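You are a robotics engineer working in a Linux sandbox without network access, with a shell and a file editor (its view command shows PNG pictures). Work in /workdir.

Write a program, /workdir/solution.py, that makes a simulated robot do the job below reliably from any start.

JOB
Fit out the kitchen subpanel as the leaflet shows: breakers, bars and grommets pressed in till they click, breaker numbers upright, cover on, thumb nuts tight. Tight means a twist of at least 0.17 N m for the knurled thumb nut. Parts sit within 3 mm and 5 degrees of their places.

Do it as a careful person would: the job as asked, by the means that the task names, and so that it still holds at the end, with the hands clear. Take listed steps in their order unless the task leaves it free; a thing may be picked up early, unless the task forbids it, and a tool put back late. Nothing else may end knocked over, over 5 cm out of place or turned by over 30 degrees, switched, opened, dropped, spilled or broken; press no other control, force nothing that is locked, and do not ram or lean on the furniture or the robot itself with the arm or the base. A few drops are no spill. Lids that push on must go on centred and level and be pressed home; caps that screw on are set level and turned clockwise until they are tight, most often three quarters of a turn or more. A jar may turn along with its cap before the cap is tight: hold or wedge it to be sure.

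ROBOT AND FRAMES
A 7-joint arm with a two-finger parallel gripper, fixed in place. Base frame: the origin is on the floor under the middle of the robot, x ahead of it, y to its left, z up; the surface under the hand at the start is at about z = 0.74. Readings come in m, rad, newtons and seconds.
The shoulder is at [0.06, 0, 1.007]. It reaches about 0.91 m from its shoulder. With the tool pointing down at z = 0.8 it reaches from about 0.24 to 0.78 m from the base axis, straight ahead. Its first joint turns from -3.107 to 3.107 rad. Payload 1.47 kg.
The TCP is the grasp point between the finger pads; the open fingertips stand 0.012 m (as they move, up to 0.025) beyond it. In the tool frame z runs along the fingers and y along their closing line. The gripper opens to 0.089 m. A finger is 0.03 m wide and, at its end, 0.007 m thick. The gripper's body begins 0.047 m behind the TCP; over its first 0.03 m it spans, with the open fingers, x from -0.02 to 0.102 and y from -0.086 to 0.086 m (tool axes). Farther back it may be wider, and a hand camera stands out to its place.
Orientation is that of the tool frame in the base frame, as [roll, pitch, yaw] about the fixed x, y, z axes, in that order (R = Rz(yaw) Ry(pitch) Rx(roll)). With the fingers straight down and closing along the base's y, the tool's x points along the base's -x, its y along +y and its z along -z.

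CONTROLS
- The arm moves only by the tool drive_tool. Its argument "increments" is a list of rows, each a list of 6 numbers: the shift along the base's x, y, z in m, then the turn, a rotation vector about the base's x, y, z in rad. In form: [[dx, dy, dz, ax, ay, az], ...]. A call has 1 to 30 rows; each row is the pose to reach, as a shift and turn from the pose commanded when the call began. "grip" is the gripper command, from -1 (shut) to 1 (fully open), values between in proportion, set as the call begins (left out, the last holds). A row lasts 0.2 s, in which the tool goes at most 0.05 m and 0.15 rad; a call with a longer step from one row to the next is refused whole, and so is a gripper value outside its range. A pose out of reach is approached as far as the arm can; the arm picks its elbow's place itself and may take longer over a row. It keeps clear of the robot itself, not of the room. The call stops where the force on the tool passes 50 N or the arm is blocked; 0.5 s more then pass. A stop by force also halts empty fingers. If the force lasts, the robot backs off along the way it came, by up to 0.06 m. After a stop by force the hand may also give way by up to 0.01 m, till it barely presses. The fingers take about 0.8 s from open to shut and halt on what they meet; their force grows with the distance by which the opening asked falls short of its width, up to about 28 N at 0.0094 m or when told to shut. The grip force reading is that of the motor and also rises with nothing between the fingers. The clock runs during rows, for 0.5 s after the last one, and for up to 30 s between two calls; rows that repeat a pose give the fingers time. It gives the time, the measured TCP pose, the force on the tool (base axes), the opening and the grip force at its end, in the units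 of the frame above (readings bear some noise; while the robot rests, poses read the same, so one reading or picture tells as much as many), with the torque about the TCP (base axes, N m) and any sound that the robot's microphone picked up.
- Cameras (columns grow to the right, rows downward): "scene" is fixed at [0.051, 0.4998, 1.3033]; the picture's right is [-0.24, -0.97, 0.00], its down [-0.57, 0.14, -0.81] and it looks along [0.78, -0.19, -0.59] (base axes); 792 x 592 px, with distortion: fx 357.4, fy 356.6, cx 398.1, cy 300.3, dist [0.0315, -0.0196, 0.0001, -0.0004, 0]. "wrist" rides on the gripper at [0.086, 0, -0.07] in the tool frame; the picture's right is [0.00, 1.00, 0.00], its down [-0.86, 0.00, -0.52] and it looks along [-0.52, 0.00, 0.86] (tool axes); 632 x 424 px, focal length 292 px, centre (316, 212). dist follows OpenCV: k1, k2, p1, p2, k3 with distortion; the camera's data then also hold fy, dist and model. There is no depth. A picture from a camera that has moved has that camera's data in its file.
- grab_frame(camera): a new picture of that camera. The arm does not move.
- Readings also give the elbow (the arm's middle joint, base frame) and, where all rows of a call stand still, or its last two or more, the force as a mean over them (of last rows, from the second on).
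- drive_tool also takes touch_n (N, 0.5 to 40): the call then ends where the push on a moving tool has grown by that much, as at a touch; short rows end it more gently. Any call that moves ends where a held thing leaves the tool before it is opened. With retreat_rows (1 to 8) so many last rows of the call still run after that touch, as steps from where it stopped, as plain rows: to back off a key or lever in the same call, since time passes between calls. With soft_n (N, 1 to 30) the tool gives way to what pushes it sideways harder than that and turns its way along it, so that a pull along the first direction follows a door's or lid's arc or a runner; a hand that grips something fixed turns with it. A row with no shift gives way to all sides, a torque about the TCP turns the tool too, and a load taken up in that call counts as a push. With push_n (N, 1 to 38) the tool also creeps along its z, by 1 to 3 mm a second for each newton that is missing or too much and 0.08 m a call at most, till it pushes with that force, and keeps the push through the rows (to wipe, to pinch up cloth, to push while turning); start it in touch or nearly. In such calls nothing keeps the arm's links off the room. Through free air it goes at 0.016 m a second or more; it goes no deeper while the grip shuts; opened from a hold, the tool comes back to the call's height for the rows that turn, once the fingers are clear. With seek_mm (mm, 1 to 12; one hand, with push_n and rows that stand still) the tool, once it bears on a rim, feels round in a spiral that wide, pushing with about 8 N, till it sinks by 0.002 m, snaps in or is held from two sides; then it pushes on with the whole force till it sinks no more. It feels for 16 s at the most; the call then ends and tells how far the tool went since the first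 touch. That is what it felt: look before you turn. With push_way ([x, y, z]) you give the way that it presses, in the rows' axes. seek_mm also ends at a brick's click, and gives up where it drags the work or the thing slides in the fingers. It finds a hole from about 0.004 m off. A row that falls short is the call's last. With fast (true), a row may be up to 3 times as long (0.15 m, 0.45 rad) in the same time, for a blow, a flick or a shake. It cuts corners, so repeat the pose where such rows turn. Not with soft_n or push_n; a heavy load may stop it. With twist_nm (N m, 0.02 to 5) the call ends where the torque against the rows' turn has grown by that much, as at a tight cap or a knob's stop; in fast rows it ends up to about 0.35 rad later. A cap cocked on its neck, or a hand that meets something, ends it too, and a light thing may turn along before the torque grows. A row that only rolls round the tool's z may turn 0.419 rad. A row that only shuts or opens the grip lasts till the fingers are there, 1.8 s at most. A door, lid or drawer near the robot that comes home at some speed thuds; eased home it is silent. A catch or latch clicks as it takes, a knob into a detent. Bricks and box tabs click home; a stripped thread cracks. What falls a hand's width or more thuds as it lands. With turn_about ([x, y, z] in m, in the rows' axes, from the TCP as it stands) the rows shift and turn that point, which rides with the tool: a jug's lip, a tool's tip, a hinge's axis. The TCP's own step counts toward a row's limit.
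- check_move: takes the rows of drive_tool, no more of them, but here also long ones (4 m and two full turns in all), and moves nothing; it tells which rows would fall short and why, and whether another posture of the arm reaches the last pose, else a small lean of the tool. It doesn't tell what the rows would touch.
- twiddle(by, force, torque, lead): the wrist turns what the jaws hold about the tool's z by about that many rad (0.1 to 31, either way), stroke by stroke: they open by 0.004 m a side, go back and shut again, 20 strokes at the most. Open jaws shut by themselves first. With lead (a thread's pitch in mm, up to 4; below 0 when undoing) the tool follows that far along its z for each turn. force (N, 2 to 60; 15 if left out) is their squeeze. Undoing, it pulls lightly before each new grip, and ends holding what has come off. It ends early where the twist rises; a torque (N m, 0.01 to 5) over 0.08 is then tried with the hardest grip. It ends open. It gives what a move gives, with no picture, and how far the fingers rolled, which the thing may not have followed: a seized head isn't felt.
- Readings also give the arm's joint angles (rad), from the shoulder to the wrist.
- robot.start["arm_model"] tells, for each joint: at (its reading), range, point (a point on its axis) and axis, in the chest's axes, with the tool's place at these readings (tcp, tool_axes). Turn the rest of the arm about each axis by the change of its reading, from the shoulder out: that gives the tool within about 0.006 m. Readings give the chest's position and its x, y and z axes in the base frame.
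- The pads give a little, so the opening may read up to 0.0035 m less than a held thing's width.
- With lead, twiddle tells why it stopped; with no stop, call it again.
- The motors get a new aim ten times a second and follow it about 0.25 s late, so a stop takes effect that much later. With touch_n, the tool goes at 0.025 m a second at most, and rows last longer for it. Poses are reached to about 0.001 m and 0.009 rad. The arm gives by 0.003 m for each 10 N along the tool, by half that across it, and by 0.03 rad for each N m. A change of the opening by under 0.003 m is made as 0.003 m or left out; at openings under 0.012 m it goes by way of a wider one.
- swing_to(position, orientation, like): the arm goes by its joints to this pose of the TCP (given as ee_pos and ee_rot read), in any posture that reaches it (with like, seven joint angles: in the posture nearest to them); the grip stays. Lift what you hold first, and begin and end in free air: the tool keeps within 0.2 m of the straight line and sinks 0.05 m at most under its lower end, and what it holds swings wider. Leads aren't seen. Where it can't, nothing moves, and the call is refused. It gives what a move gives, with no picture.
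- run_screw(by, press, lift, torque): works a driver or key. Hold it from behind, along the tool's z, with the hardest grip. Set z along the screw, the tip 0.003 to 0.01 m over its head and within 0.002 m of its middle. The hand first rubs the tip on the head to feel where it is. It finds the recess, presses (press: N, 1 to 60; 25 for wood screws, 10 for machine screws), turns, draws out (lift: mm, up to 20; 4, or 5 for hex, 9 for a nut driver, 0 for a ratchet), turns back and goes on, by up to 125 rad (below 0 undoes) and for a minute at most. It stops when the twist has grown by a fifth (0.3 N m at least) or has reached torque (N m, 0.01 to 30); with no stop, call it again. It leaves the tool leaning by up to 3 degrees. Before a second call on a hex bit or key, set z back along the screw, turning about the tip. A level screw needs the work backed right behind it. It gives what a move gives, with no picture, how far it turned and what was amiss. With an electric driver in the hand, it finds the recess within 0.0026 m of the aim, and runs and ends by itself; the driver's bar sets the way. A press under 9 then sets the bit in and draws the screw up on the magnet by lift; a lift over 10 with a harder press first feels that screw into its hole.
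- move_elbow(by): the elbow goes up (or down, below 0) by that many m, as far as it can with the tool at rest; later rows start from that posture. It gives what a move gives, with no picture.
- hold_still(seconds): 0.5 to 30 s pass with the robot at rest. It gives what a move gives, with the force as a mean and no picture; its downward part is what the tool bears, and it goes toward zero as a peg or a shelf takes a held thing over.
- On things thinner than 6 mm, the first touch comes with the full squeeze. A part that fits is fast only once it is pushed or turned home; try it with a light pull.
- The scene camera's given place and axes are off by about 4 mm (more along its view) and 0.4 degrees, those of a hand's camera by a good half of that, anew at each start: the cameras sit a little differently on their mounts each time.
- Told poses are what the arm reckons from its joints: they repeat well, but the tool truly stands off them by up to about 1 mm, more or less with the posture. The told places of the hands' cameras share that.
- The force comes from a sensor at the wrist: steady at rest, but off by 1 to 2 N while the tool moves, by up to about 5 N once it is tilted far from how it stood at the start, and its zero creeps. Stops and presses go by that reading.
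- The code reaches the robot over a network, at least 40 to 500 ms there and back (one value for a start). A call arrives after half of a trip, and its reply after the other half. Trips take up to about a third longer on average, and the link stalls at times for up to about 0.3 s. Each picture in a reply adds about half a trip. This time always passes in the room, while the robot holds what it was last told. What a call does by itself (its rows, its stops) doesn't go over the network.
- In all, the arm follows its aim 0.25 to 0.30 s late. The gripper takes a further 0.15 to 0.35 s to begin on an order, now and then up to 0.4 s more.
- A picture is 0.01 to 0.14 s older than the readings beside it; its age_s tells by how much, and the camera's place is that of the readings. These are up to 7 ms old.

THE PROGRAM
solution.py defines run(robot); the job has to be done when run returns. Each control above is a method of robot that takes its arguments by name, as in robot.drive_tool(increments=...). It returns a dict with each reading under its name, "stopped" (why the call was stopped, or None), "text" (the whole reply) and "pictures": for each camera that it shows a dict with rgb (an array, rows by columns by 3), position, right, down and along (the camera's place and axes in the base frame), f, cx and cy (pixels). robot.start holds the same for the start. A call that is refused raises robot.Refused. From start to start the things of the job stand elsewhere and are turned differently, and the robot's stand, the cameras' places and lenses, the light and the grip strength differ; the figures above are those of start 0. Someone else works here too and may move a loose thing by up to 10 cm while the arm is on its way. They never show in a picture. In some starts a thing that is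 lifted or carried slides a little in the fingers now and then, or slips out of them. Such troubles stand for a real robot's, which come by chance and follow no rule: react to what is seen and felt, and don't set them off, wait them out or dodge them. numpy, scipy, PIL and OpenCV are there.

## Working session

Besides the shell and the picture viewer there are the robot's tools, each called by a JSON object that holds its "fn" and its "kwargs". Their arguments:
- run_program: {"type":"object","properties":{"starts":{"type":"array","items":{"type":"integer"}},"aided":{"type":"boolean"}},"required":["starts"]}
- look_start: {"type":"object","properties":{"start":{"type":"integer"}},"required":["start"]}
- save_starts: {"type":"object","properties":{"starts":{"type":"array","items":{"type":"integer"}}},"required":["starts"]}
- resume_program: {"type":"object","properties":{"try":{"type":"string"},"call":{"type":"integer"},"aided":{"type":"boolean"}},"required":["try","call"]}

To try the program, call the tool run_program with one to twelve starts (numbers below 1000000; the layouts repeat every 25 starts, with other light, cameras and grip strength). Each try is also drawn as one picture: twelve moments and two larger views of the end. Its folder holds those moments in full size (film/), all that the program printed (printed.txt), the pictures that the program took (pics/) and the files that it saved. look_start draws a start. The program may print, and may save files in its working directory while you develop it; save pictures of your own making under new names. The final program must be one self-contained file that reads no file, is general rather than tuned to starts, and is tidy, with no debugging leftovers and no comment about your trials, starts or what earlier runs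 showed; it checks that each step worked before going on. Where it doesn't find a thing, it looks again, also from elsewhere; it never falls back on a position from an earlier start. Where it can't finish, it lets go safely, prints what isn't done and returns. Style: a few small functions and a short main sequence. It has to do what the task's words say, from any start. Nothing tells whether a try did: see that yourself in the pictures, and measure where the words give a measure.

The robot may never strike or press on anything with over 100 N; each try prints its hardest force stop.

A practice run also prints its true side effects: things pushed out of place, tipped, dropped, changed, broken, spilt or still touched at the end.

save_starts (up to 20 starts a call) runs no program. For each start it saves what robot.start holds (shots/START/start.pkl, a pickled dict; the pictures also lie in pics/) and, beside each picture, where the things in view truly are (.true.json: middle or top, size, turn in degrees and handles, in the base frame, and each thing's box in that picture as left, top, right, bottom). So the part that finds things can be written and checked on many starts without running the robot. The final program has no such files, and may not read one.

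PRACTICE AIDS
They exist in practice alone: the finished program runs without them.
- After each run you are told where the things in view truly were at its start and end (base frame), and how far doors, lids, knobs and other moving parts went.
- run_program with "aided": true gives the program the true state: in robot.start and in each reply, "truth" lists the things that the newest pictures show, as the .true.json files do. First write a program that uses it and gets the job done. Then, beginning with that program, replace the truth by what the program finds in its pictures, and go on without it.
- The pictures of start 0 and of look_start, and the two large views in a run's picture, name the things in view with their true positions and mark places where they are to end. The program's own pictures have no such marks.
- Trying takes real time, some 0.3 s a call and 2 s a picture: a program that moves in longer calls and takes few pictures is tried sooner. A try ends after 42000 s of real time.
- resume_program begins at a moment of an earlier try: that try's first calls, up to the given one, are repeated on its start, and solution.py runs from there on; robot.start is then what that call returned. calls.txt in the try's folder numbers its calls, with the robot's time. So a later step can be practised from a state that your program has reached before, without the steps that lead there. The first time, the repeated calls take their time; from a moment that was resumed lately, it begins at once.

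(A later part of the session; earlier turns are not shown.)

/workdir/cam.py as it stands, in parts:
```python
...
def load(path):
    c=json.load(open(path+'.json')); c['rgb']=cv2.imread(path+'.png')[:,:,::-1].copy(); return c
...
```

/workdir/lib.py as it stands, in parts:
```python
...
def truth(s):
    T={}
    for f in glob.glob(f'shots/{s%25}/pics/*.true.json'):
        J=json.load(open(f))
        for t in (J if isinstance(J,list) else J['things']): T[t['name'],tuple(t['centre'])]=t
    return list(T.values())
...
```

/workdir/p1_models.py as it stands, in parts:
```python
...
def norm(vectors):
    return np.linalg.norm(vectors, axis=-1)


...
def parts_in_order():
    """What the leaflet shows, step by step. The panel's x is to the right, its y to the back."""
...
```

```bash
cd /workdir && cat p2_vision.py
```

```text
# ---------------------------------------------------------------- seeing

def reach_of_tips(opening):
    """How far the fingertips stand beyond the TCP."""
    return np.sqrt(0.055 ** 2 - (opening / 2 - 0.009) ** 2) - 0.0299


def hand_shape(opening):
    tip, pad = reach_of_tips(opening) / MM, opening / 2 / MM
    steps = ((7, 0, 20, 15), (12, 20, 36, 15), (24, 36, 48, 17), (42, 48, 78, 17))
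    blocks = [(-x, x, s * pad, s * (pad + y), tip - a, tip - b, DARK) for s in (-1, 1) for y, a, b, x in steps]
    blocks += [(-24, 24, -55, 55, -47, -100, PALE), (-38, 38, -50, 50, -100, -150, PALE),
               (-53, -30, -38, 38, -78, -120, DARK), (75, 103, -22, 22, -62, -85, DARK),
               (85, 114, -22, 22, -78, -100, DARK), (-45, 45, -45, 45, -150, -290, PALE)]
    return Shape(blocks, sharp=0)


def cast(shape, frame, eye, rays):
    """Multiples of the rays at which they meet the shape, and a code for the face met."""
    eye, rays = apply(inverse(frame), eye[None]), rays @ frame[:3, :3] + 1e-12
    a, b = (shape.blocks.transpose(1, 0, 2)[:, None] - eye) / rays[:, None]
    enter = np.minimum(a, b)
    depth = enter.max(2)
    depth[(depth > np.maximum(a, b).min(2)) | (depth < 0)] = 1e3
    each, block = np.arange(len(rays)), depth.argmin(1)
    return depth[each, block], 3 * shape.colours[block] + enter[each, block].argmax(1)


def ramp(values, low, high):
    return np.clip((values - low) / (high - low), 0, 1)


def colour_maps(rgb):
    """For each colour class, how well each pixel fits it (-1 to 1), with the wood as a reference."""
    log = np.log(cv2.GaussianBlur(rgb, (0, 0), 0.7) + 12)
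    light, red, blue = log[..., 1], log[..., 0] - log[..., 1], log[..., 2] - log[..., 1]
    wood = (red > 0.03) & (red < 0.33) & (blue < -0.17) & (blue > -0.6) & (light > 4.2)
    if wood.sum() < 500:
        wood = light >= np.median(light)
    bright = wood & (light >= np.median(light[wood]))
    light, red, blue = (channel - np.median(channel[bright]) for channel in (light, red, blue))
    maps = np.zeros(rgb.shape[:2] + (8,), np.float32)
    maps[..., RED] = ramp(red - 0.3 * np.maximum(-blue, 0), 0.3, 0.5) * ramp(blue, -0.2, 0)
    maps[..., BLUE] = ramp(blue - red, 0.65, 1)
    maps[..., YELLOW] = ramp(-blue, 0.08, 0.26) * ramp(red, 0.28, 0.18)
    maps[..., GREEN] = ramp(-red, 0.2, 0.38) * ramp(blue, 0.25, 0.1)
    plain = 1 - maps.max(2)
    maps[..., GREY] = plain * np.maximum(ramp(blue - red, 0.12, 0.28), ramp(-light, 1.15, 1.45))
    maps[..., DARK] = maps[..., GREY] * ramp(-light, 0.15, 0.5)
    maps[..., PALE] = maps[..., GREY] * ramp(-light, 0.85, 0.45)
    maps[..., WOOD] = plain - maps[..., GREY]
    return 2 * maps - 1


class View:
    """A picture, with the blocks of the hand left out of it."""

    def __init__(self, picture, mount, hand=None):
        self.rgb = picture["rgb"].astype(np.float32)
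        axes = np.column_stack([picture[k] for k in ("right", "down", "along")])
        self.told = pose(picture["position"], Rotation.from_matrix(axes).as_matrix())
        self.focal, self.centre = picture["f"], np.array([picture["cx"], picture["cy"]]) - 0.5
        self.mount(mount)
        self.free = np.ones(self.rgb.shape[:2], np.float32)
        if hand:
            for corners in hand[0].corners[:8]:
                outline = cv2.convexHull(self.project(apply(hand[1], corners)).astype(np.int32))
                cv2.fillConvexPoly(self.free, outline, 0)
            self.free = cv2.erode(self.free, np.ones((7, 7)))
        self.maps = colour_maps(self.rgb) * self.free[..., None]

    def mount(self, correction):
        self.camera = self.told @ correction
        self.eye = self.camera[:3, 3]

    def project(self, points):
        local = (points - self.eye) @ self.camera[:3, :3]
        pixels = local[..., :2] / np.maximum(local[..., 2:], 0.005) * self.focal + self.centre
        return np.clip(pixels, -3000, 3000)

    def rays(self, pixels):
        return np.c_[(pixels - self.centre) / self.focal, np.ones(len(pixels))] @ self.camera[:3, :3].T

    def onto(self, points, height):
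        """Where the lines of sight through the points meet a level plane."""
        rays = points - self.eye
        return self.eye + rays * (height - self.eye[2]) / np.minimum(rays[..., 2:], -0.01)

    def shown(self, points, others):
        """Which of the points are in the picture and not hidden."""
        result = map_coordinates(self.free, self.project(points).T[::-1], order=0) > 0
        rays = points - self.eye
        for shape, frame in others:
            aside = norm(np.cross(rays, apply(frame, shape.middle[None]) - self.eye)) / norm(rays)
            near = np.flatnonzero(result & (aside < shape.size / 2))
            result[near] = cast(shape, frame, self.eye, rays[near])[0] > 0.99
        return result

    def colours(self, points, others):
        """The colour maps at a grid of points; zero where those are hidden."""
        pixels = self.project(points)
        maps = np.dstack([sample(self.maps[..., :4], pixels), sample(self.maps[..., 4:], pixels)])
        return maps * self.shown(points.reshape(-1, 3), others).reshape(*points.shape[:2], 1)


def sample(image, pixels):
    return cv2.remap(image, np.float32(pixels), None, cv2.INTER_LINEAR)


def stencil(view, shape, frame, centre, cells, step):
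    """Weights of the colours that the thing, with bare wood round it, would show from above."""
    corners = apply(frame, shape.corners)
    outlines = (view.onto(corners, centre[2]) - centre)[..., 1::-1] / step + (cells - 1) / 2
    labels = np.full((cells, cells), 255, np.uint8)
    order = corners[..., 2].max(1) - (shape.colours == ANY) + 0.01 * -norm(corners.mean(1) - view.eye)
    for k in np.argsort(order):
        hull = cv2.convexHull((outlines[k] * 16).astype(np.int32))
        cv2.fillConvexPoly(labels, hull, int(shape.colours[k]), shift=4)
    near = cv2.dilate(np.uint8(labels < 255), np.ones((5, 5))) > 0
    weights = np.float32(labels[..., None] == np.arange(8))
    weights[..., WOOD] += near & (labels == 255)
    weights /= np.sqrt(weights.sum((0, 1)) + 30)
    return weights / weights.sum()


def match(view, shape, frames, radius, others):
    """Slides each pose over the picture by up to radius: (score, pose), the best first."""
    step = max(shape.size / 45, 1.3 * MM)
    corners = np.array([apply(frame, shape.corners) for frame in frames]).reshape(-1, 3)
    centre = (corners.min(0) + corners.max(0)) / 2
    span = min(np.abs(view.onto(corners, centre[2]) - centre).max(), 1.5 * shape.size)
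    cells, slack = 2 * int(span / step) + 7, int(radius / step)
    axis = np.arange(-(cells // 2) - slack, cells // 2 + slack + 1) * step
    maps = view.colours(centre + grid(axis, axis, [0]).reshape(len(axis), -1, 3), others)
    colours = sorted({WOOD, *shape.colours} - {ANY})
    maps, found = np.ascontiguousarray(maps[..., colours]), []
    for frame in frames:
        weights = np.ascontiguousarray(stencil(view, shape, frame, centre, cells, step)[..., colours])
        _, score, _, (j, i) = cv2.minMaxLoc(cv2.matchTemplate(maps, weights, cv2.TM_CCORR))
        found.append((score, moved(frame, np.array([i - slack, j - slack, 0]) * step)))
    return sorted(found, key=lambda item: -item[0])


def visible_edges(view, shape, frame, others):
    """Points on the edges that should show, their pixels and the edges' normals in the picture."""
    points = apply(frame, shape.edges)
    pixels = view.project(points)
    along = view.project(apply(frame, shape.edges + 0.01 * shape.tangents)) - pixels
    normals = along[:, ::-1] * [-1, 1] / (norm(along)[:, None] + 1e-9)
    depth = (points - view.eye) @ view.camera[:3, 2]
    (a, face_a), (b, face_b) = (cast(shape, frame, view.eye, view.rays(pixels + s * normals)) for s in (-0.3, 0.3))
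    differ = (face_a != face_b) | (np.abs(a - b) > 4 * MM)
    differ[shape.straight:] = True
    keep = differ & (np.minimum(a, b) > depth - 1.2 * MM) & view.shown(points, others)
    keep &= (np.abs(pixels - view.centre) < view.centre - 4).all(1)
    return points[keep], pixels[keep], normals[keep]


def contrast(view, pixels, normals, radius):
    """Steps across each edge, in pixels, and the picture's gradient and relative contrast there."""
    steps = np.arange(-radius - 0.5, radius + 0.6, 0.25)
    line = pixels[:, None] + steps[:, None] * normals[:, None]
    along = normals[:, None, ::-1] * [-1, 1]
    values = sum(cv2.remap(view.rgb, np.float32(line + s * along), None, cv2.INTER_CUBIC,
                           borderMode=cv2.BORDER_REPLICATE) for s in (-1.2, 0, 1.2)) / 3
    slope = norm(values[:, 4:] - values[:, :-4])
    strength = slope / (values[:, 2:-2].mean(2) + 40)
    return steps[2:-2], slope, strength ** 2 / (strength ** 2 + 0.09 ** 2)


def edge_rates(view, points, normals, pivot):
    """Pixels by which each edge moves along its normal with a shift, and a turn about the pivot."""
    local = (points - view.eye) @ view.camera[:3, :3]
    rates = np.c_[normals, -(normals * local[:, :2]).sum(1) / local[:, 2]] * view.focal / local[:, 2:]
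    rates = rates @ view.camera[:3, :3].T
    return np.c_[rates, np.cross(points - pivot, rates)]


def edge_errors(view, pixels, normals, radius):
    """Distance to the nearest clear edge in the picture, and a weight for it."""
    steps, slope, strength = contrast(view, pixels, normals, radius + 0.5)
    peaks = (slope[:, 1:-1] > slope[:, :-2]) & (slope[:, 1:-1] >= slope[:, 2:])
    merit = peaks * strength[:, 1:-1] / (1 + (2 * steps[1:-1] / radius) ** 2)
    each, k = np.arange(len(pixels)), merit.argmax(1) + 1
    before, at, after = slope[each, k - 1], slope[each, k], slope[each, k + 1]
    errors = steps[k] + np.clip(0.125 * (after - before) / np.maximum(2 * at - before - after, 1e-6), -0.2, 0.2)
    return errors, merit.max(1)


def fit(view, shape, frame, freedom, others=()):
    """Lays the shape's edges on the picture's. The columns of freedom are the shifts and turns
    (about its middle) by which the pose may be off. Gives the share of edges met, and the pose."""
    random = np.random.default_rng(0)
    gone = np.zeros(freedom.shape[1])
    centred = pose(shape.middle)
    start, result = frame @ centred, frame
    for stage in range(5):
        points, pixels, normals = visible_edges(view, shape, result, others)
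        if len(points) < 12:
            return 0, frame
        rates = edge_rates(view, points, normals, (result @ centred)[:3, 3]) @ freedom
        if stage == 0:
            radius = int(np.clip(2.5 * np.percentile(norm(rates), 80), 2, 40))
            steps, _, strength = contrast(view, pixels, normals, radius)
            for spread in (1.2, 0.6, 0.3, 0.12):
                blur = cv2.GaussianBlur(np.float32(strength), (0, 1), max(0.25 * radius * spread, 0.1) * 1.5)
                trials = gone + spread * random.normal(size=(700, len(gone)))
                trials[0] = gone
                index = np.clip(np.rint((trials @ rates.T - steps[0]) * 4), 0, len(steps) - 1).astype(int)
                merit = blur[np.arange(len(points)), index].mean(1) - 0.004 * (trials ** 2).sum(1)
                gone = trials[merit.argmax()]
        else:
            errors, weights = edge_errors(view, pixels, normals, 2.5 if stage < 3 else 1.5)
            weighted = rates.T * weights
            gone = gone + np.linalg.solve(weighted @ rates + np.eye(len(gone)), weighted @ errors - gone)
        change = freedom @ gone
        result = moved(start, change[:3], change[3:]) @ inverse(centred)
    return (weights.sum() + 6) / (len(weights) + 20), result


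def best_of(found):
    return max(found, key=lambda item: item[0], default=(0, None))


def sliding(shift, turn):
    """Freedom of a thing that rests on a level surface."""
    return np.diag([shift, shift, 0.3 * MM, 0.001, 0.001, turn])


def calibrate(views, panel):
    """The panel's pose and the camera's seat on its mount that fit all the views together."""
    marks = []
    for view in views:
        _, own = fit(view, PANEL, panel, np.diag([3 * MM, 3 * MM, 2 * MM, 0.003, 0.003, 0.012]))
        points, pixels, normals = visible_edges(view, PANEL, own, ())
        if len(points) < 100:
            continue
        errors, weights = edge_errors(view, pixels, normals, 1.5)
        marks.append((view, apply(inverse(own), points), pixels + errors[:, None] * normals,
                      normals * weights[:, None]))
    spread = np.array([10 * MM, 10 * MM, 2 * MM, 0.001, 0.001, 0.05] + [2 * MM] * 3 + [0.004] * 3)

    def residuals(scaled):
        shift, turn, *seat = (scaled * spread).reshape(4, 3)
        misses = [scaled]
        for view, points, pixels, normals in marks:
            view.mount(pose(*seat))
            misses.append(((view.project(apply(moved(panel, shift, turn), points)) - pixels) * normals).sum(1))
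        return np.concatenate(misses)

    shift, turn, *seat = (least_squares(residuals, np.zeros(12), loss="soft_l1", f_scale=0.4).x * spread).reshape(4, 3)
    return moved(panel, shift, turn), pose(*seat)


def blobs(view, shape, panel, others):
    """(strength, place) of the patches round the panel that have about the shape's colour and size."""
    step = 4 * MM
    points = apply(panel, grid(np.arange(-0.55, 0.47, step), np.arange(-0.19, 0.45, step), [15 * MM]))
    points = points.reshape(255, -1, 3)
    patch = np.maximum(view.colours(points, others)[..., shape.key], 0)
    width = min(shape.size / 6, 0.03) / step
    blob = cv2.GaussianBlur(patch, (0, 0), width) - cv2.GaussianBlur(patch, (0, 0), 2.5 * width)
    peaks = (blob == cv2.dilate(blob, np.ones((9, 9)))) & (blob > 0.04)
    return zip(blob[peaks], points[peaks] - 15 * MM * Z)


def recognise(view, shape, place, radius, others):
    """The best (score, pose) for the shape at rest within radius of the place."""
    yaws = np.radians(np.arange(0, 360, 12))
    best = (0, None)
    for rests, doubt in ((shape.rests, 0), (shape.odd, 0.1)):
        frames = [shape.resting(up, place, yaw) for up in rests
                  for yaw in (yaws[:len(yaws) // len(shape.twins)] if up[2] else yaws)]
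        found = match(view, shape, frames, radius, others) if frames and best[0] < 0.6 else []
        tried = []
        for score, frame in found:
            if score > max(0.2, found[0][0] - 0.15) and len(tried) < 12 and all(
                    norm(offset(frame, other)[3:]) > 0.5 for other in tried):
                tried.append(frame)
                score, frame = confirm(view, shape, frame, others)
                best = best_of([best, (score - doubt, frame)])
    return best


def confirm(view, shape, frame, others, shift=3 * MM, turn=0.1):
    """Refines a pose, and scores it by both edges and colours."""
    edges, frame = fit(view, shape, frame, sliding(shift, turn), others)
    return (edges + match(view, shape, [frame], 0, others)[0][0]) / 2, frame


def glimpse_panel(view):
    """(score, rough pose) of the panel, known from afar by its six copper strips."""
    def detail(image):
        return np.float32(image) - cv2.GaussianBlur(np.float32(image), (0, 0), 4)

    step = 3 * MM
    points = grid(np.arange(-100, 300) * step, np.arange(-266, 266) * step, [TABLE + 22 * MM]).reshape(400, -1, 3)
    red, _, blue = cv2.split(sample(view.rgb, view.project(points)))
    warmth = np.clip(detail((red - blue) / (red + blue + 20)), -0.12, 0.12)
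    found = []
    for yaw in np.radians(np.arange(-90, 90, 3)):
        x, y, _ = apply(pose(turn=-Z * yaw), grid(*[np.arange(-35, 36) * 3] * 2, [0])).T.reshape(3, 71, 71)
        strips = detail((abs(x % 28 - 14) < 6) & (abs(x) < 84) & (abs(y) < 25))
        _, score, _, (j, i) = cv2.minMaxLoc(cv2.matchTemplate(warmth, strips, cv2.TM_CCORR))
        frame = pose(points[i + 35, j + 35], Z * yaw)
        if frame[:2, 1] @ frame[:2, 3] < 0:
            frame = moved(frame, turn=Z * np.pi)
        found.append((score / (strips ** 2).sum(), frame @ pose(np.array([0, -25, -22]) * MM)))
    return best_of(found)
```

```bash
cd /workdir && cat p3_arm.py p4_bench.py dev.py x_survey.py
```

```text
# ---------------------------------------------------------------- moving

def clearance(shape, frames, others):
    """The gap, up to 30 mm, between each of the others and the shape at each of the frames."""
    gaps = np.full((len(others), len(frames)), 30 * MM)
    for row, (other, frame) in zip(gaps, others):
        local = inverse(frame) @ frames
        apart = apply(local, shape.centres)[:, :, None] - other.centres
        outside = norm(np.maximum(np.abs(apart) - other.halves, 0))
        n, a, b = np.nonzero(outside < norm(shape.halves)[:, None] + 30 * MM)
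        own = np.swapaxes(local[n, :3, :3], 1, 2)
        crossed = np.cross(own[:, :, None], np.eye(3) + 1e-6).reshape(-1, 9, 3)
        axes = np.hstack([own, own * 0 + np.eye(3), crossed / norm(crossed)[..., None]])
        gap = (np.abs(axes @ apart[n, a, b, :, None]) - np.abs(axes) @ other.halves[b, :, None]
               - np.abs(axes @ local[n, :3, :3]) @ shape.halves[a, :, None])
        np.minimum.at(row, n, gap.max((1, 2)))
    return gaps


class Arm:
    """The robot's kinematics and controls. `tool`, `joints` and `opening` are its newest readings."""

    def __init__(self, robot):
        self.robot, model = robot, robot.start["arm_model"]
        self.note(robot.start)
        self.zero, self.home = np.array(model["at"]), self.tool
        self.limits = np.array(model["range"]) + [0.2, -0.2]
        self.points = np.add(model["point"], robot.start["chest position"])
        self.axes = model["axis"] / norm(model["axis"])[:, None]
        self.twists = np.zeros((7, 4, 4))
        self.twists[:, :3, :3] = np.cross(np.eye(3), self.axes[:, None])
        self.twists[:, :3, 3] = np.cross(self.points, self.axes)

    def note(self, reply):
        self.tool = pose(reply["ee_pos"], Rotation.from_euler("xyz", reply["ee_rot"]).as_matrix())
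        self.joints, self.opening = np.array(reply["joint angles"]), reply["width"]
        return reply

    def chain(self, joints):
        """Tool poses, and the joints' places and axes, for rows of joint angles."""
        turns = (joints - self.zero)[..., None, None]
        links = np.eye(4) + np.sin(turns) * self.twists + (1 - np.cos(turns)) * (self.twists @ self.twists)
        for j in range(1, 7):
            links[:, j] = links[:, j - 1] @ links[:, j]
        axes = (links[..., :3, :3] @ self.axes[..., None])[..., 0]
        return links[:, 6] @ self.home, apply(links, self.points[:, None])[:, :, 0], axes

    def solve(self, goals, joints=None):
        """Joint angles, with the elbow up, for tool poses, and which of the poses they reach."""
        if joints is None:
            azimuth = np.arctan2(*(goals[:, :3, 3] - self.points[0]).T[1::-1])
            roll = (azimuth - np.arctan2(-goals[:, 0, 1], goals[:, 1, 1])) % (2 * np.pi) - np.pi
            joints = np.c_[azimuth, np.tile([0.1, 0, 1.4, 0, 1.3], (len(goals), 1)), roll]
        for step in range(40):
            tools, points, axes = self.chain(joints)
            turns = Rotation.from_matrix(goals[:, :3, :3] @ np.swapaxes(tools[:, :3, :3], 1, 2)).as_rotvec()
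            errors = np.c_[goals[:, :3, 3] - tools[:, :3, 3], 0.3 * turns]
            rates = np.dstack([np.cross(axes, tools[:, None, :3, 3] - points), 0.3 * axes])
            pull = -0.3 * joints * (np.arange(7) == 2) * (step < 30)
            wanted = np.linalg.solve(np.swapaxes(rates, 1, 2) @ rates + 4e-4 * np.eye(6),
                                     (errors - (pull[:, None] @ rates)[:, 0])[..., None])
            change = pull + (rates @ wanted)[..., 0]
            change /= np.maximum(np.abs(change).max(1, keepdims=True) / 0.3, 1)
            joints = np.clip(joints + change, *self.limits.T)
        return joints, (norm(errors) < 0.3 * MM) & (joints[:, 3] > 0.35)

    def gaps(self, joints, carried, others):
        """Clearance of the forearm and of the (shape, pose in the tool's frame) pairs it carries."""
        tools, points, _ = self.chain(joints)
        links = np.tile(np.eye(4), (4, len(joints), 1, 1))
        links[..., :3, 3] = np.linspace(points[:, 5], points[:, 3], 4)
        forearm = clearance(LINK, links.reshape(-1, 4, 4), others).reshape(len(others), 4, -1).min(1)
        return np.min([forearm] + [clearance(shape, tools @ seat, others) for shape, seat in carried], 0)

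    def route(self, goal, carried, others):
        """Joint angles by way of which the arm reaches the goal and keeps clear."""
        ends = np.array([self.joints, goal])
        needed = np.minimum(20 * MM, self.gaps(ends, carried, others).min(1, keepdims=True) - 3 * MM)
        random = np.random.default_rng(0)
        for spread in (0, 0.1, 0.15, 0.2, 0.3, 0.4, 0.5, 0.6):
            count = 25 if spread else 1
            detours = spread * (random.normal(size=(count, 1, 7)) * [0.4, 0.6, 0, 1, 0.5, 1, 0.5] - np.eye(7)[1])
            shares = np.sort(random.uniform(0, 1, (count, 2, 1)), 1) * bool(spread)
            vias = np.clip(self.joints + shares * (goal - self.joints) + detours, *self.limits.T)
            paths = np.hstack([np.tile(ends[0], (count, 1, 1)), vias, np.tile(ends[1], (count, 1, 1))])
            along = np.linspace(paths[:, :-1], paths[:, 1:], 16 if spread else 40, axis=2)
            gaps = self.gaps(along.reshape(-1, 7), carried, others)
            clear = (gaps >= needed).all(0).reshape(count, -1).all(1)
            if clear.any():
                lengths = np.abs(np.diff(paths, axis=1)).max(2).sum(1)
                return paths[np.argmin(lengths + 99 * ~clear), 1 if spread else 3:]
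        raise Trouble("no clear way for the arm")

    def swing(self, joints):
        """Goes straight through joint space, in pieces that are short enough to be followed."""
        pieces = int(np.abs(joints - self.joints)[:6].max() / 1.3) + 1
        vias = np.linspace(self.joints, joints, pieces + 1)[1:]
        for via, tool in zip(vias, self.chain(vias)[0]):
            euler = Rotation.from_matrix(tool[:3, :3]).as_euler("xyz")
            try:
                reply = self.robot.swing_to(position=tool[:3, 3].tolist(), orientation=euler.tolist(), like=via.tolist())
            except self.robot.Refused as refusal:
                raise Trouble(f"swing refused: {refusal}") from None
            if self.note(reply)["stopped"]:
                raise Trouble(f"swing stopped: {reply['stopped']}")

    def rows(self, rows, **options):
        return self.note(self.robot.drive_tool(increments=np.array(rows, float).tolist(), **options))

    def drive(self, goal, **options):
        """Goes straight to a pose near by."""
        change = offset(self.tool, goal)
        count = int(max(norm(change[:3]) / 0.025, norm(change[3:]) / 0.12)) + 1
        return self.rows(np.linspace(0, change, count + 1)[1:31], **options)

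    def lower(self, depth, force, slowly=0.0):
        """Goes down, the last stretch slowly, and tells whether a touch ended that."""
        fast = np.linspace(0, depth - slowly, int((depth - slowly) / 0.04) + 2)[1:]
        slow = np.linspace(depth - slowly, depth, round(slowly / MM) + 1)[1:]
        return bool(self.rows(np.outer(np.r_[fast, slow], [0, 0, -1, 0, 0, 0]), touch_n=force)["stopped"])

    def rise(self, height, **options):
        return self.drive(moved(self.tool, Z * height), **options)

    def jaws(self, opening):
        return self.rows(np.zeros((1, 6)), grip=grip_value(opening))


def grip_value(opening):
    return float(np.clip(2 * opening / WIDEST - 1, -1, 1))


# ---------------------------------------------------------------- knowing where things are

CAMERA = pose((0.086, 0, -0.07), Rotation.from_euler("zy", (np.pi / 2, -0.545)).as_matrix())
SURVEY = ((-0.3, -0.02), (-0.33, 0.2), (0.3, -0.02), (0.33, 0.2))
SEEN, SURE = 0.5, 0.66


def pointing_down(heading, tilt):
    """Tool axes with the camera facing the heading; a tilt of 0.545 makes it look straight down."""
    return pose(turn=Z * heading) @ pose(turn=Y * (np.pi + tilt))


class Bench:
    """The arm, what is known of the things round it, and the part in its hand."""

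    def __init__(self, robot):
        self.robot, self.arm, self.parts = robot, Arm(robot), parts_in_order()
        self.panel = self.leaflet = self.held = self.grip = None
        self.mount = np.eye(4)

    def things(self, but=None):
        """(shape, pose) of all that has been seen."""
        known = [(PANEL, self.panel), (LEAFLET, self.leaflet)]
        known += [(part.shape, part.frame) for part in self.parts if part not in (but, self.held)]
        return [(shape, frame) for shape, frame in known if frame is not None]

    def obstacles(self, but=None):
        zones = [NEIGHBOURS] + [BEHIND_PANEL] * (self.leaflet is None)
        return self.things(but) + [(zone, self.panel) for zone in zones]

    def carried(self):
        """(shape, pose in the tool's frame) of the hand and of what it holds."""
        load = [(self.held.shape, inverse(self.grip))] if self.held else []
        return [(hand_shape(self.arm.opening), np.eye(4))] + load

    def travel(self, joints):
        for via in self.arm.route(joints, self.carried(), self.obstacles() + [(LOW_LAYER, self.panel)]):
            self.arm.swing(via)

    def on_table(self, x, y, z=0.0):
        return apply(self.panel, np.array([[x, y, z]]))[0]

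    def under(self, point):
        return np.r_[point[:2], self.panel[2, 3]]

    def snap(self):
        picture = self.robot.grab_frame(camera="wrist")["pictures"]["wrist"]
        return View(picture, self.mount, (hand_shape(self.arm.opening), self.arm.tool))

    def look(self, point, distance, tilt=0.545, heading=None):
        """A picture of the point, from as near to the wanted side as the arm gets."""
        front = np.arctan2(self.panel[1, 0], self.panel[0, 0])
        options = grid(np.arange(16) * np.pi / 8, [-0.25, 0, 0.25, 0.545, 0.8, 1.05], distance * np.array([1, 1.25]))
        tools = np.array([pointing_down(front + yaw, lean) for yaw, lean, _ in options])
        cameras = tools @ CAMERA
        tools[:, :3, 3] = point - options[:, 2:] * cameras[:, :3, 2] - cameras[:, :3, 3]
        joints, good = self.arm.solve(tools)
        good &= self.arm.gaps(joints, self.carried(), self.obstacles() + [(LOW_LAYER, self.panel)]).min(0) > 18 * MM
        if not good.any():
            raise Trouble("no place to look from")
        cost = np.abs(joints - self.arm.joints).max(1) + 5 * np.abs(options[:, 1] - tilt) + 4 * options[:, 2] / distance
        if heading is not None:
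            cost += 10 * np.abs(np.sin((options[:, 0] - heading) / 2))
        self.travel(joints[np.argmin(cost + 99 * ~good)])
        return self.snap()

    def find_panel(self):
        """Finds the panel from afar, makes sure of it from above and gives that view."""
        views = [View(picture, self.mount) for picture in self.robot.start["pictures"].values()]
        guesses = [glimpse_panel(view) for view in views]
        for azimuth in (0, 0.8, -0.8, 0):
            guesses.sort(key=lambda item: item[0])
            self.panel = guesses.pop()[1]
            view = self.look(self.on_table(0, 0.02), 0.37, heading=-np.pi / 2)
            frames = [moved(self.panel, turn=Z * yaw) for yaw in np.radians(np.arange(-9, 10, 3))]
            score, panel = best_of(confirm(view, PANEL, frame, (), 5 * MM, 0.03)
                                   for _, frame in match(view, PANEL, frames, 0.06, ())[:3])
            if score > SEEN:
                self.panel = panel
                return view
            other = self.look(np.array([0.5 * np.cos(azimuth), 0.5 * np.sin(azimuth), TABLE]), 0.45)
            guesses += [glimpse_panel(view), glimpse_panel(other)]
        raise Trouble("the panel was not found")

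    def find_leaflet(self, view):
        frames = [self.panel @ pose(0.19 * Y, Z * yaw) @ pose(turn=-0.35 * X) for yaw in np.radians(np.arange(-16, 17, 2))]
        score, frame = best_of(confirm(view, LEAFLET, frame, self.things(), 6 * MM, 0.02)
                               for _, frame in match(view, LEAFLET, frames, 0.1, self.things())[:3])
        self.leaflet = frame if score > 0.3 else None

    def survey(self, views=()):
        return [*views] + [self.look(self.on_table(*place), 0.37) for place in SURVEY]

    def get_bearings(self):
        """Finds the panel, the leaflet and the parts, and how the camera sits on the hand."""
        views = [self.find_panel()]
        self.find_leaflet(views[0])
        views += [self.look(self.on_table(0, 0, 0.03), 0.22, 0, heading) for heading in (np.pi, 0)]
        views = self.survey(views)
        self.panel, self.mount = calibrate(views, self.panel)
        for view in views:
            view.mount(self.mount)
        for part in sorted(self.parts, key=lambda part: (part.shape.key == GREY, -part.shape.size)):
            self.search(part, views[:1] + views[3:])

    def search(self, part, views):
        """Looks for the part in the views, among what no other thing accounts for."""
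        others, shape = self.things(part), part.shape
        lift = 12 * MM * Z * (shape is COVER)
        seeds = [(strength, place, view) for view in views
                 for strength, place in blobs(view, shape, self.panel, others)]
        found = []
        for _, place, view in sorted(seeds, key=lambda seed: -seed[0])[:10]:
            found.append(recognise(view, shape, place + lift, 0.4 * shape.size, others))
            if found[-1][0] > SURE:
                break
        score, frame = best_of(found)
        part.frame = frame if score > SEEN else None
        return part.frame is not None


# ---- DEV ONLY
import pickle, time as _time
KN={'stopped','text','clock','ee_pos','ee_rot','force','moment','width','finger_force','joint angles','elbow',"joints allow a turn about the tool's z of",'chest position','chest axes','truth','pictures','taken'}
LOG=[]; LINES=[]
def dlog(*a):
    LINES.append(' '.join(str(x) for x in a))
class Spy:
    def __init__(s,r): s.r=r; s.start=r.start; s.Refused=r.Refused; s.n=0; s.last=r.start
    def __getattr__(s,name):
        def call(**k):
            s.n+=1
            a={x:(np.round(np.array(y[-1])*1e3,1).tolist(),len(y)) if x=='increments' else np.round(y,2).tolist() if x=='like' else y for x,y in k.items() if x not in('orientation','position')}
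            try: R=getattr(s.r,name)(**k)
            except s.Refused as e: dlog(s.n,name,a,'REFUSED',e); raise
            if name=='grab_frame':
                dlog(s.n,'pic'); LOG.append(('pic',s.n,{x:y for x,y in R['pictures'][k['camera']].items() if x!='rgb'},{x:s.last[x] for x in('ee_pos','ee_rot','width')},R.get('truth')))
            else:
                s.last=R; ex=[l for l in R['text'].split('\n') if l.split(':')[0] not in KN and l.strip()]
                dq=round(float(np.abs(np.array(R['joint angles'])-k['like']).max()),2) if 'like' in k else ''
                dlog(s.n,name,a,'t',R['clock'],R['ee_pos'],'F',R['force'],'M',R['moment'],'w',R['width'],R['finger_force'],dq,R['stopped'] or '',ex or '')
            return R
        return call
def _trace(cls,name,show):
    f=cls[name] if isinstance(cls,dict) else getattr(cls,name)
    def g(*a,**k):
        t=_time.process_time(); r=f(*a,**k); x=show(a,r)
        if x: dlog(f'   [{name} {_time.process_time()-t:.1f}s]',x)
        return r
    cls.__setitem__(name,g) if isinstance(cls,dict) else setattr(cls,name,g)
def _fr(f): return None if f is None else ((f[:3,3]*1e3).round(1).tolist(),Rotation.from_matrix(f[:3,:3]).as_euler('zxy',degrees=True).round(1).tolist())
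_trace(Bench,'search',lambda a,r:(a[1].name,_fr(None if a[1].frame is None else inverse(a[0].panel)@a[1].frame)))
_trace(globals(),'calibrate',lambda a,r:(_fr(r[0]),(offset(np.eye(4),r[1])*1e3).round(2).tolist()))
_trace(globals(),'recognise',lambda a,r:f'{r[0]:.2f}' if r[0]>.4 else '')
_trace(Arm,'route',lambda a,r:'detour' if len(r)>1 else '')
def _finish():
    open('log.txt','w').write('\n'.join(LINES)+'\n'); pickle.dump(LOG,open('log.pkl','wb'))
def run(robot):
    b=Bench(Spy(robot))
    try:
        b.get_bearings()
        print([p.name for p in b.parts if p.frame is None], b.leaflet is not None)
    finally:
        LOG.append(('state',b.panel,b.mount,b.leaflet,[p.frame for p in b.parts])); _finish()
```

```bash
cd /workdir && cat lib.py ts.py sv.py; ls runs | head -80; ls shots | head -40
```

```text
import pickle,glob,time,sys,json,os
exec(''.join(open(f).read() for f in sorted(glob.glob('p[1-9]_*.py'))))
class Fake:
    class Refused(Exception): pass
    def __init__(s,st): s.start=st
def start_of(s): return pickle.load(open(f'shots/{s%25}/start.pkl','rb'))
def truth(s):
    T={}
    for f in glob.glob(f'shots/{s%25}/pics/*.true.json'):
        J=json.load(open(f))
        for t in (J if isinstance(J,list) else J['things']): T[t['name'],tuple(t['centre'])]=t
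    return list(T.values())
def toolpose(r): return pose(r['ee_pos'],Rotation.from_euler('xyz',r['ee_rot']).as_matrix())
def run_views(d,mount=np.eye(4),only=None):
    L=pickle.load(open(d+'/log.pkl','rb')); F=sorted(glob.glob(d+'/pics/*_wrist.png'))[1:]; V={}
    P=[l for l in L if l[0]=='pic']
    for l,f in zip(P,F[-len(P):] if len(F)>len(P) else F):
        if only is not None and l[1] not in only: continue
        p=dict(l[2]); p['rgb']=cv2.imread(f)[:,:,::-1]; V[l[1]]=View(p,mount,(hand_shape(l[3]['width']),toolpose(l[3])))
    return V,L
def bgr(v,k=1,g=.8): return cv2.resize(np.uint8(255*(v.rgb/255)**g)[:,:,::-1],None,fx=k,fy=k,interpolation=cv2.INTER_CUBIC)
def draw(im,v,shape,frame,others=(),k=1,col=(0,255,0)):
    for p in visible_edges(v,shape,frame,others)[1]: cv2.circle(im,tuple(np.int32(((p+.5)*k-.5)*8)),4,col,-1,shift=3)
def sheet(o,n=10,f='v/a.png'):
    o=o+[o[0]*0]*(-len(o)%n); cv2.imwrite(f,np.vstack([np.hstack(o[i:i+n]) for i in range(0,len(o),n)]))
def crop(v,sh,fr,txt,c,size=190,oth=(),dr=True):
    px=v.project(np.array(c)); r=int(sh.size*.62*v.focal/((c-v.eye)@v.camera[:3,2]))+3; k=size/(2*r)
    M=np.array([[k,0,size/2-k*px[0]],[0,k,size/2-k*px[1]]]); im=cv2.warpAffine(bgr(v,g=.7),M,(size,size),flags=cv2.INTER_CUBIC)
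    if fr is not None and dr:
        for p in visible_edges(v,sh,fr,oth)[1]: cv2.circle(im,tuple(np.int32((M@np.r_[p,1])*8)),5,(0,255,0),-1,shift=3)
    cv2.putText(im,txt,(2,12),0,.42,(0,0,0),3);cv2.putText(im,txt,(2,12),0,.42,(255,255,255),1); return im
def key(p): return {'left':p.name.split()[1] if ' ' in p.name else '','right':p.name.split()[-1 if 'red' not in p.name else 1] if ' ' in p.name else ''}.get(p.name.split()[0],p.name.split()[0]).replace('nut','thumb').replace('cover','panel cover')
from lib import *
S=pickle.load(open('v/states.pkl','rb')) if os.path.exists('v/states.pkl') else {}
for d in sys.argv[1:]:
    s=int(d.split('start')[1]); V,L=run_views(d); _,panel,mount,leaf,frames=[l for l in L if l[0]=='state'][0]; T=truth(s)
    b=Bench(Fake(start_of(s))); b.panel,b.mount=panel,mount; vs=list(V.values())[:7]
    for v in vs: v.mount(mount)
    t=time.time(); b.find_leaflet(vs[0])
    sc={}; allsc={}
    import lib; _r=lib.recognise
    for p in sorted(b.parts,key=lambda p:(p.shape.key==GREY,-p.shape.size)):
        got=[]
        def recognise(*a,**k):
            r=_r(*a,**k); got.append(r[0]); return r
        lib.recognise=recognise; b.search(p,vs[:1]+vs[3:]); sc[p.name]=max(got,default=0); allsc[p.name]=got
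    lib.recognise=_r; o=[]
    for p in b.parts:
        c=[np.array(x['centre']) for x in T if key(p) in x['name']]
        e='MISS' if p.frame is None else f'{min([norm(p.middle-x) for x in c],default=np.nan)*1e3:.0f}'
        o.append(f"{p.name[:2]}{p.name.split()[-1][:3]}:{sc[p.name]:.2f}/{e}")
    lf=[x for x in T if 'subpanel leaf' in x['name']]
    le='' if not lf or b.leaflet is None else (np.round((b.leaflet[:2,3]+.0965*b.leaflet[:2,1]/norm(b.leaflet[:2,1])-lf[0]['centre'][:2])*1e3),round(np.degrees(np.arctan2(b.leaflet[1,0],b.leaflet[0,0]))-lf[0]['yaw']))
    print(s,f'{time.time()-t:.0f}s',round(panel[2,3],4),*o,le)
    S[s%25]=(panel,b.leaflet,[p.frame for p in b.parts])
pickle.dump(S,open('v/states.pkl','wb'))
from lib import *
o=[]
for a in sys.argv[1:]:
    d,i=a.split(':'); V,L=run_views(glob.glob(f'runs/{d}')[0]); vs=list(V.values())
    o+=[bgr(vs[int(k)]) for k in i.split(',')]
sheet(o,3)
003_start0
004_start0
005_start2
006_start0
007_start0
008_start1
008_start10
008_start3
008_start6
009_start0
009_start4
010_start0
010_start1
010_start11
010_start12
010_start13
010_start14
010_start2
010_start4
010_start5
010_start7
010_start8
010_start9
0
1
10
11
12
13
14
15
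16
17
18
19
2
20
21
22
23
24
25
26
3
4
5
50
6
7
8
9
```

View /workdir/start0/pics/000_scene.png

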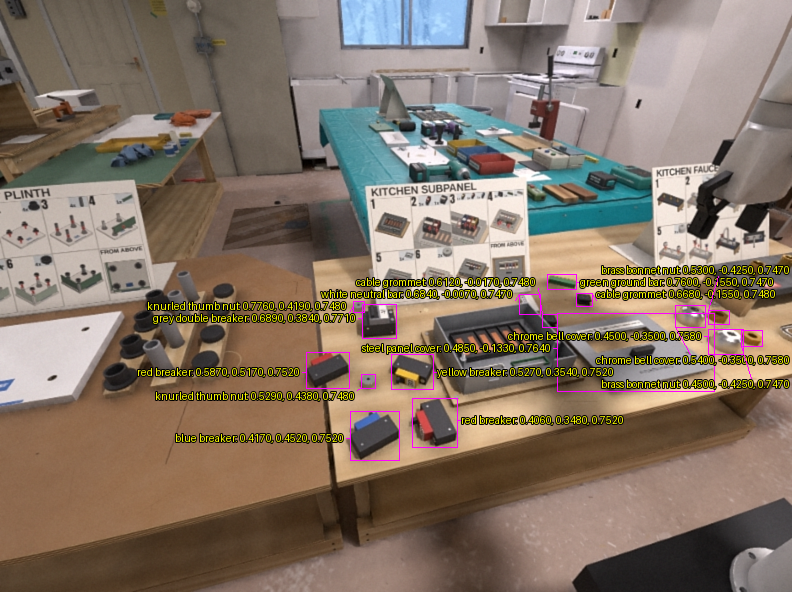

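```bash
cd /workdir && python3 -c "
from lib import *
for t in truth(0): print({k:v for k,v in t.items() if k!='box'})
S=pickle.load(open('v/states.pkl','rb'))
P=parts_in_order()
for s,(panel,leaf,fr) in S.items():
    print(s,np.round(panel[:2,3],2),[None if f is None else (p.name[:2]+p.name.split()[-1][:2],'xyz'[np.abs(f[2,:3]).argmax()]+'-+'[int(f[2,np.abs(f[2,:3]).argmax()]>0)],round(norm(f[:2,3]-[.06,0]),2)) for p,f in zip(P,fr)])
"; cat runs/010_start0/log.txt | head -30; ls runs/010_start0
```

```text
{'name': 'steel panel cover', 'centre': [0.485, -0.133, 0.764], 'size': [0.236, 0.186, 0.024], 'yaw': -90.0, 'tilt': 0, 'foot_top_z': [0.752, 0.776]}
{'name': 'grey double breaker', 'centre': [0.689, 0.384, 0.771], 'size': [0.052, 0.075, 0.062], 'yaw': -6.0, 'tilt': 0, 'foot_top_z': [0.74, 0.802]}
{'name': 'red breaker', 'centre': [0.406, 0.348, 0.752], 'size': [0.024, 0.075, 0.062], 'yaw': -85.0, 'tilt': 90, 'foot_top_z': [0.74, 0.764]}
{'name': 'blue breaker', 'centre': [0.417, 0.452, 0.752], 'size': [0.024, 0.075, 0.062], 'yaw': -162.0, 'tilt': 90, 'foot_top_z': [0.74, 0.764]}
{'name': 'red breaker', 'centre': [0.587, 0.517, 0.752], 'size': [0.024, 0.075, 0.062], 'yaw': -135.0, 'tilt': 90, 'foot_top_z': [0.74, 0.764]}
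{'name': 'yellow breaker', 'centre': [0.527, 0.354, 0.752], 'size': [0.024, 0.075, 0.062], 'yaw': -38.0, 'tilt': 90, 'foot_top_z': [0.74, 0.764]}
{'name': 'white neutral bar', 'centre': [0.684, -0.007, 0.747], 'size': [0.07, 0.014, 0.03], 'yaw': 167.0, 'tilt': 90, 'foot_top_z': [0.74, 0.754]}
{'name': 'green ground bar', 'centre': [0.76, -0.155, 0.747], 'size': [0.07, 0.014, 0.03], 'yaw': 50.0, 'tilt': 90, 'foot_top_z': [0.74, 0.754]}
{'name': 'cable grommet', 'centre': [0.668, -0.155, 0.748], 'size': [0.03, 0.017, 0.028], 'yaw': 61.0, 'tilt': 90, 'foot_top_z': [0.74, 0.757]}
{'name': 'cable grommet', 'centre': [0.612, -0.017, 0.748], 'size': [0.03, 0.017, 0.028], 'yaw': -110.0, 'tilt': 90, 'foot_top_z': [0.74, 0.757]}
{'name': 'knurled thumb nut', 'centre': [0.776, 0.419, 0.748], 'size': [0.025, 0.025, 0.016], 'yaw': 120.0, 'tilt': 0, 'foot_top_z': [0.74, 0.756]}
{'name': 'knurled thumb nut', 'centre': [0.529, 0.438, 0.748], 'size': [0.025, 0.025, 0.016], 'yaw': 94.0, 'tilt': 0, 'foot_top_z': [0.74, 0.756]}
{'name': 'chrome bell cover', 'centre': [0.45, -0.35, 0.758], 'size': [0.049, 0.049, 0.036], 'yaw': -90.0, 'tilt': 0, 'foot_top_z': [0.74, 0.776]}
{'name': 'chrome bell cover', 'centre': [0.54, -0.35, 0.758], 'size': [0.049, 0.049, 0.036], 'yaw': -90.0, 'tilt': 0, 'foot_top_z': [0.74, 0.776]}
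{'name': 'brass bonnet nut', 'centre': [0.45, -0.425, 0.747], 'size': [0.034, 0.039, 0.015], 'yaw': -90.0, 'tilt': 0, 'foot_top_z': [0.74, 0.755]}
{'name': 'brass bonnet nut', 'centre': [0.53, -0.425, 0.747], 'size': [0.034, 0.039, 0.015], 'yaw': -90.0, 'tilt': 0, 'foot_top_z': [0.74, 0.755]}
0 [0.54 0.16] [('grbr', 'z+', np.float64(0.74)), ('lebr', 'x+', np.float64(0.71)), ('blbr', 'x+', np.float64(0.55)), ('ribr', 'x+', np.float64(0.47)), ('yebr', 'x+', np.float64(0.59)), ('whba', 'y+', np.float64(0.62)), ('grba', 'y+', np.float64(0.7)), ('legr', 'y+', np.float64(0.61)), ('rigr', 'y+', np.float64(0.57)), ('coco', 'z+', np.float64(0.45)), ('lenu', 'z+', np.float64(0.83)), ('rinu', 'z+', np.float64(0.64))]
1 [0.34 0.35] [('grbr', 'z+', np.float64(0.63)), ('lebr', 'x+', np.float64(0.48)), ('blbr', 'x+', np.float64(0.72)), ('ribr', 'z+', np.float64(0.59)), ('yebr', 'x+', np.float64(0.45)), ('whba', 'y+', np.float64(0.32)), ('grba', 'y+', np.float64(0.55)), ('legr', 'y+', np.float64(0.73)), ('rigr', 'y+', np.float64(0.57)), ('coco', 'z+', np.float64(0.5)), ('lenu', 'z+', np.float64(0.53)), ('rinu', 'z+', np.float64(0.65))]
11 [0.27 0.49] [('grbr', 'z+', np.float64(0.42)), ('lebr', 'x+', np.float64(0.69)), ('blbr', 'x+', np.float64(0.81)), ('ribr', 'x+', np.float64(0.61)), ('yebr', 'x+', np.float64(0.71)), ('whba', 'y+', np.float64(0.61)), ('grba', 'y+', np.float64(0.61)), ('legr', 'y+', np.float64(0.77)), ('rigr', 'y+', np.float64(0.67)), ('coco', 'z+', np.float64(0.45)), ('lenu', 'z+', np.float64(0.81)), ('rinu', 'z+', np.float64(0.7))]
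12 [0.49 0.2 ] [('grbr', 'z+', np.float64(0.61)), ('lebr', 'x+', np.float64(0.34)), ('blbr', 'x+', np.float64(0.67)), ('ribr', 'z+', np.float64(0.48)), ('yebr', 'x+', np.float64(0.57)), ('whba', 'y+', np.float64(0.66)), ('grba', 'y+', np.float64(0.55)), ('legr', 'y+', np.float64(0.59)), ('rigr', 'y+', np.float64(0.63)), ('coco', 'z+', np.float64(0.38)), ('lenu', 'z+', np.float64(0.75)), ('rinu', 'z+', np.float64(0.66))]
13 [ 0.53 -0.24] [('grbr', 'z+', np.float64(0.75)), ('lebr', 'x+', np.float64(0.71)), ('blbr', 'x+', np.float64(0.66)), ('ribr', 'x+', np.float64(0.59)), ('yebr', 'x+', np.float64(0.65)), None, ('grba', 'y+', np.float64(0.63)), ('legr', 'y+', np.float64(0.69)), ('rigr', 'y+', np.float64(0.63)), ('coco', 'z+', np.float64(0.46)), ('lenu', 'z+', np.float64(0.7)), ('rinu', 'z+', np.float64(0.46))]
14 [0.27 0.42] [('grbr', 'z+', np.float64(0.53)), ('lebr', 'x+', np.float64(0.75)), ('blbr', 'x+', np.float64(0.77)), ('ribr', 'x+', np.float64(0.64)), ('yebr', 'x+', np.float64(0.67)), ('whba', 'y+', np.float64(0.68)), ('grba', 'y+', np.float64(0.65)), ('legr', 'y+', np.float64(0.56)), ('rigr', 'y+', np.float64(0.57)), ('coco', 'z+', np.float64(0.41)), ('lenu', 'z+', np.float64(0.41)), ('rinu', 'z+', np.float64(0.58))]
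2 [0.49 0.31] [('grbr', 'z+', np.float64(0.77)), ('lebr', 'x+', np.float64(0.75)), ('blbr', 'x+', np.float64(0.64)), ('ribr', 'z+', np.float64(0.65)), None, None, ('grba', 'y+', np.float64(0.65)), ('legr', 'y+', np.float64(0.62)), ('rigr', 'y+', np.float64(0.68)), ('coco', 'z+', np.float64(0.37)), ('lenu', 'z+', np.float64(0.69)), ('rinu', 'z+', np.float64(0.72))]
4 [0.59 0.1 ] [('grbr', 'z+', np.float64(0.64)), ('lebr', 'x+', np.float64(0.52)), ('blbr', 'x+', np.float64(0.84)), ('ribr', 'x+', np.float64(0.59)), ('yebr', 'z+', np.float64(0.58)), ('whba', 'y+', np.float64(0.77)), ('grba', 'y+', np.float64(0.71)), ('legr', 'y+', np.float64(0.63)), ('rigr', 'y+', np.float64(0.62)), ('coco', 'z+', np.float64(0.51)), ('lenu', 'z+', np.float64(0.7)), ('rinu', 'z+', np.float64(0.68))]
5 [0.34 0.35] [('grbr', 'z+', np.float64(0.6)), ('lebr', 'x+', np.float64(0.53)), ('blbr', 'x+', np.float64(0.81)), ('ribr', 'x+', np.float64(0.44)), ('yebr', 'x+', np.float64(0.52)), ('whba', 'y+', np.float64(0.62)), ('grba', 'y+', np.float64(0.31)), ('legr', 'y+', np.float64(0.72)), ('rigr', 'y+', np.float64(0.61)), ('coco', 'z+', np.float64(0.46)), ('lenu', 'z+', np.float64(0.66)), ('rinu', 'z+', np.float64(0.33))]
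7 [0.27 0.49] [('grbr', 'z+', np.float64(0.78)), ('lebr', 'x+', np.float64(0.84)), ('blbr', 'x+', np.float64(0.59)), ('ribr', 'x+', np.float64(0.54)), ('yebr', 'x+', np.float64(0.46)), ('whba', 'y+', np.float64(0.59)), ('grba', 'y+', np.float64(0.69)), ('legr', 'y+', np.float64(0.64)), ('rigr', 'y+', np.float64(0.4)), ('coco', 'z+', np.float64(0.45)), ('lenu', 'z+', np.float64(0.67)), ('rinu', 'z+', np.float64(0.66))]
8 [0.44 0.15] [('grbr', 'z+', np.float64(0.51)), ('lebr', 'x+', np.float64(0.67)), ('blbr', 'x+', np.float64(0.7)), ('ribr', 'x+', np.float64(0.63)), ('yebr', 'x+', np.float64(0.39)), ('whba', 'y+', np.float64(0.7)), ('grba', 'y+', np.float64(0.46)), ('legr', 'y+', np.float64(0.55)), ('rigr', 'y+', np.float64(0.23)), ('coco', 'z+', np.float64(0.35)), ('lenu', 'z+', np.float64(0.52)), ('rinu', 'z+', np.float64(0.51))]
9 [0.34 0.35] [('grbr', 'z+', np.float64(0.76)), None, ('blbr', 'x+', np.float64(0.54)), None, ('yebr', 'x+', np.float64(0.53)), ('whba', 'y+', np.float64(0.66)), ('grba', 'y+', np.float64(0.72)), ('legr', 'y+', np.float64(0.3)), ('rigr', 'y+', np.float64(0.57)), ('coco', 'z+', np.float64(0.47)), ('lenu', 'z+', np.float64(0.62)), ('rinu', 'z+', np.float64(0.48))]
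1 swing_to {'like': [0.37, -0.26, 0.0, 2.39, -0.39, 0.52, 0.66]} t 3.7 [0.5252, 0.159, 1.0058] F [0.0, -0.3, 0.3] M [0.04, 0.03, 0.02] w 0.0889 0.0 0.01  
2 pic
3 swing_to {'like': [0.25, 0.18, 0.0, 2.06, -0.0, 0.9, 1.83]} t 7.3 [0.5398, 0.1248, 0.8869] F [0.0, -0.1, 0.0] M [0.03, 0.0, 0.0] w 0.0889 0.0 0.01  
4 pic
5 swing_to {'like': [0.36, 0.23, -0.0, 1.99, 0.0, 0.92, -1.21]} t 12.4 [0.5399, 0.1809, 0.8875] F [0.3, -0.1, -0.1] M [0.02, 0.04, 0.01] w 0.0889 0.1 0.01  
6 pic
7 swing_to {'like': [0.7, 0.15, 0.0, 1.94, 0.43, 0.61, -0.78]} t 14.9 [0.5048, 0.4184, 1.0054] F [0.0, -0.1, 0.1] M [0.0, 0.0, -0.01] w 0.0889 0.0 0.02  
8 pic
9 swing_to {'like': [0.59, 0.85, 0.0, 0.89, 0.14, 0.87, -0.26]} t 17.8 [0.7132, 0.456, 1.0052] F [0.1, -0.7, -0.1] M [0.09, 0.01, 0.03] w 0.0889 0.1 0.01  
10 pic
11 swing_to {'like': [-0.61, -0.11, -0.0, 2.15, 0.61, 1.09, -1.68]} t 21.2 [0.4933, -0.1738, 1.0058] F [0.2, 0.1, 0.2] M [-0.01, 0.03, 0.01] w 0.0889 0.0 0.03  
12 pic
13 swing_to {'like': [-0.39, 0.41, 0.0, 1.56, 0.51, 0.84, -1.06]} t 23.7 [0.7062, -0.1912, 1.0052] F [0.0, -0.1, -0.2] M [0.01, -0.02, -0.01] w 0.0889 0.0 0.03  
14 pic
   [calibrate 1.2s] (([540.2, 155.4, 740.6], [-90.0, 0.0, -0.1]), [-1.05, -0.07, -1.47, 1.15, -5.22, 1.1])
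   [recognise 0.3s] 0.65
   [recognise 0.3s] 0.73
   [search 0.7s] ('left red breaker', ([-350.9, 17.1, 12.0], [0.4, -70.2, -90.4]))
   [recognise 0.7s] 0.55
   [recognise 0.3s] 0.64
   [search 1.1s] ('blue breaker', ([-287.2, -152.6, 11.9], [0.4, -71.9, -90.5]))
   [recognise 0.3s] 0.65
   [recognise 0.7s] 0.43
   [search 1.2s] ('right red breaker', ([-161.4, -131.1, 11.9], [0.1, 4.8, -90.0]))
   [recognise 0.3s] 0.68
   [search 0.5s] ('yellow breaker', ([-178.9, 11.2, 11.9], [0.2, 51.3, -89.9]))
   [recognise 0.2s] 0.68
   [search 0.4s] ('green bar', ([299.5, 209.5, 6.9], [89.8, -50.2, 90.1]))
   [recognise 0.1s] 0.59
   [recognise 0.2s] 0.40
calls.txt
film
film.png
log.pkl
log.txt
pics
printed.txt
solution.py
```

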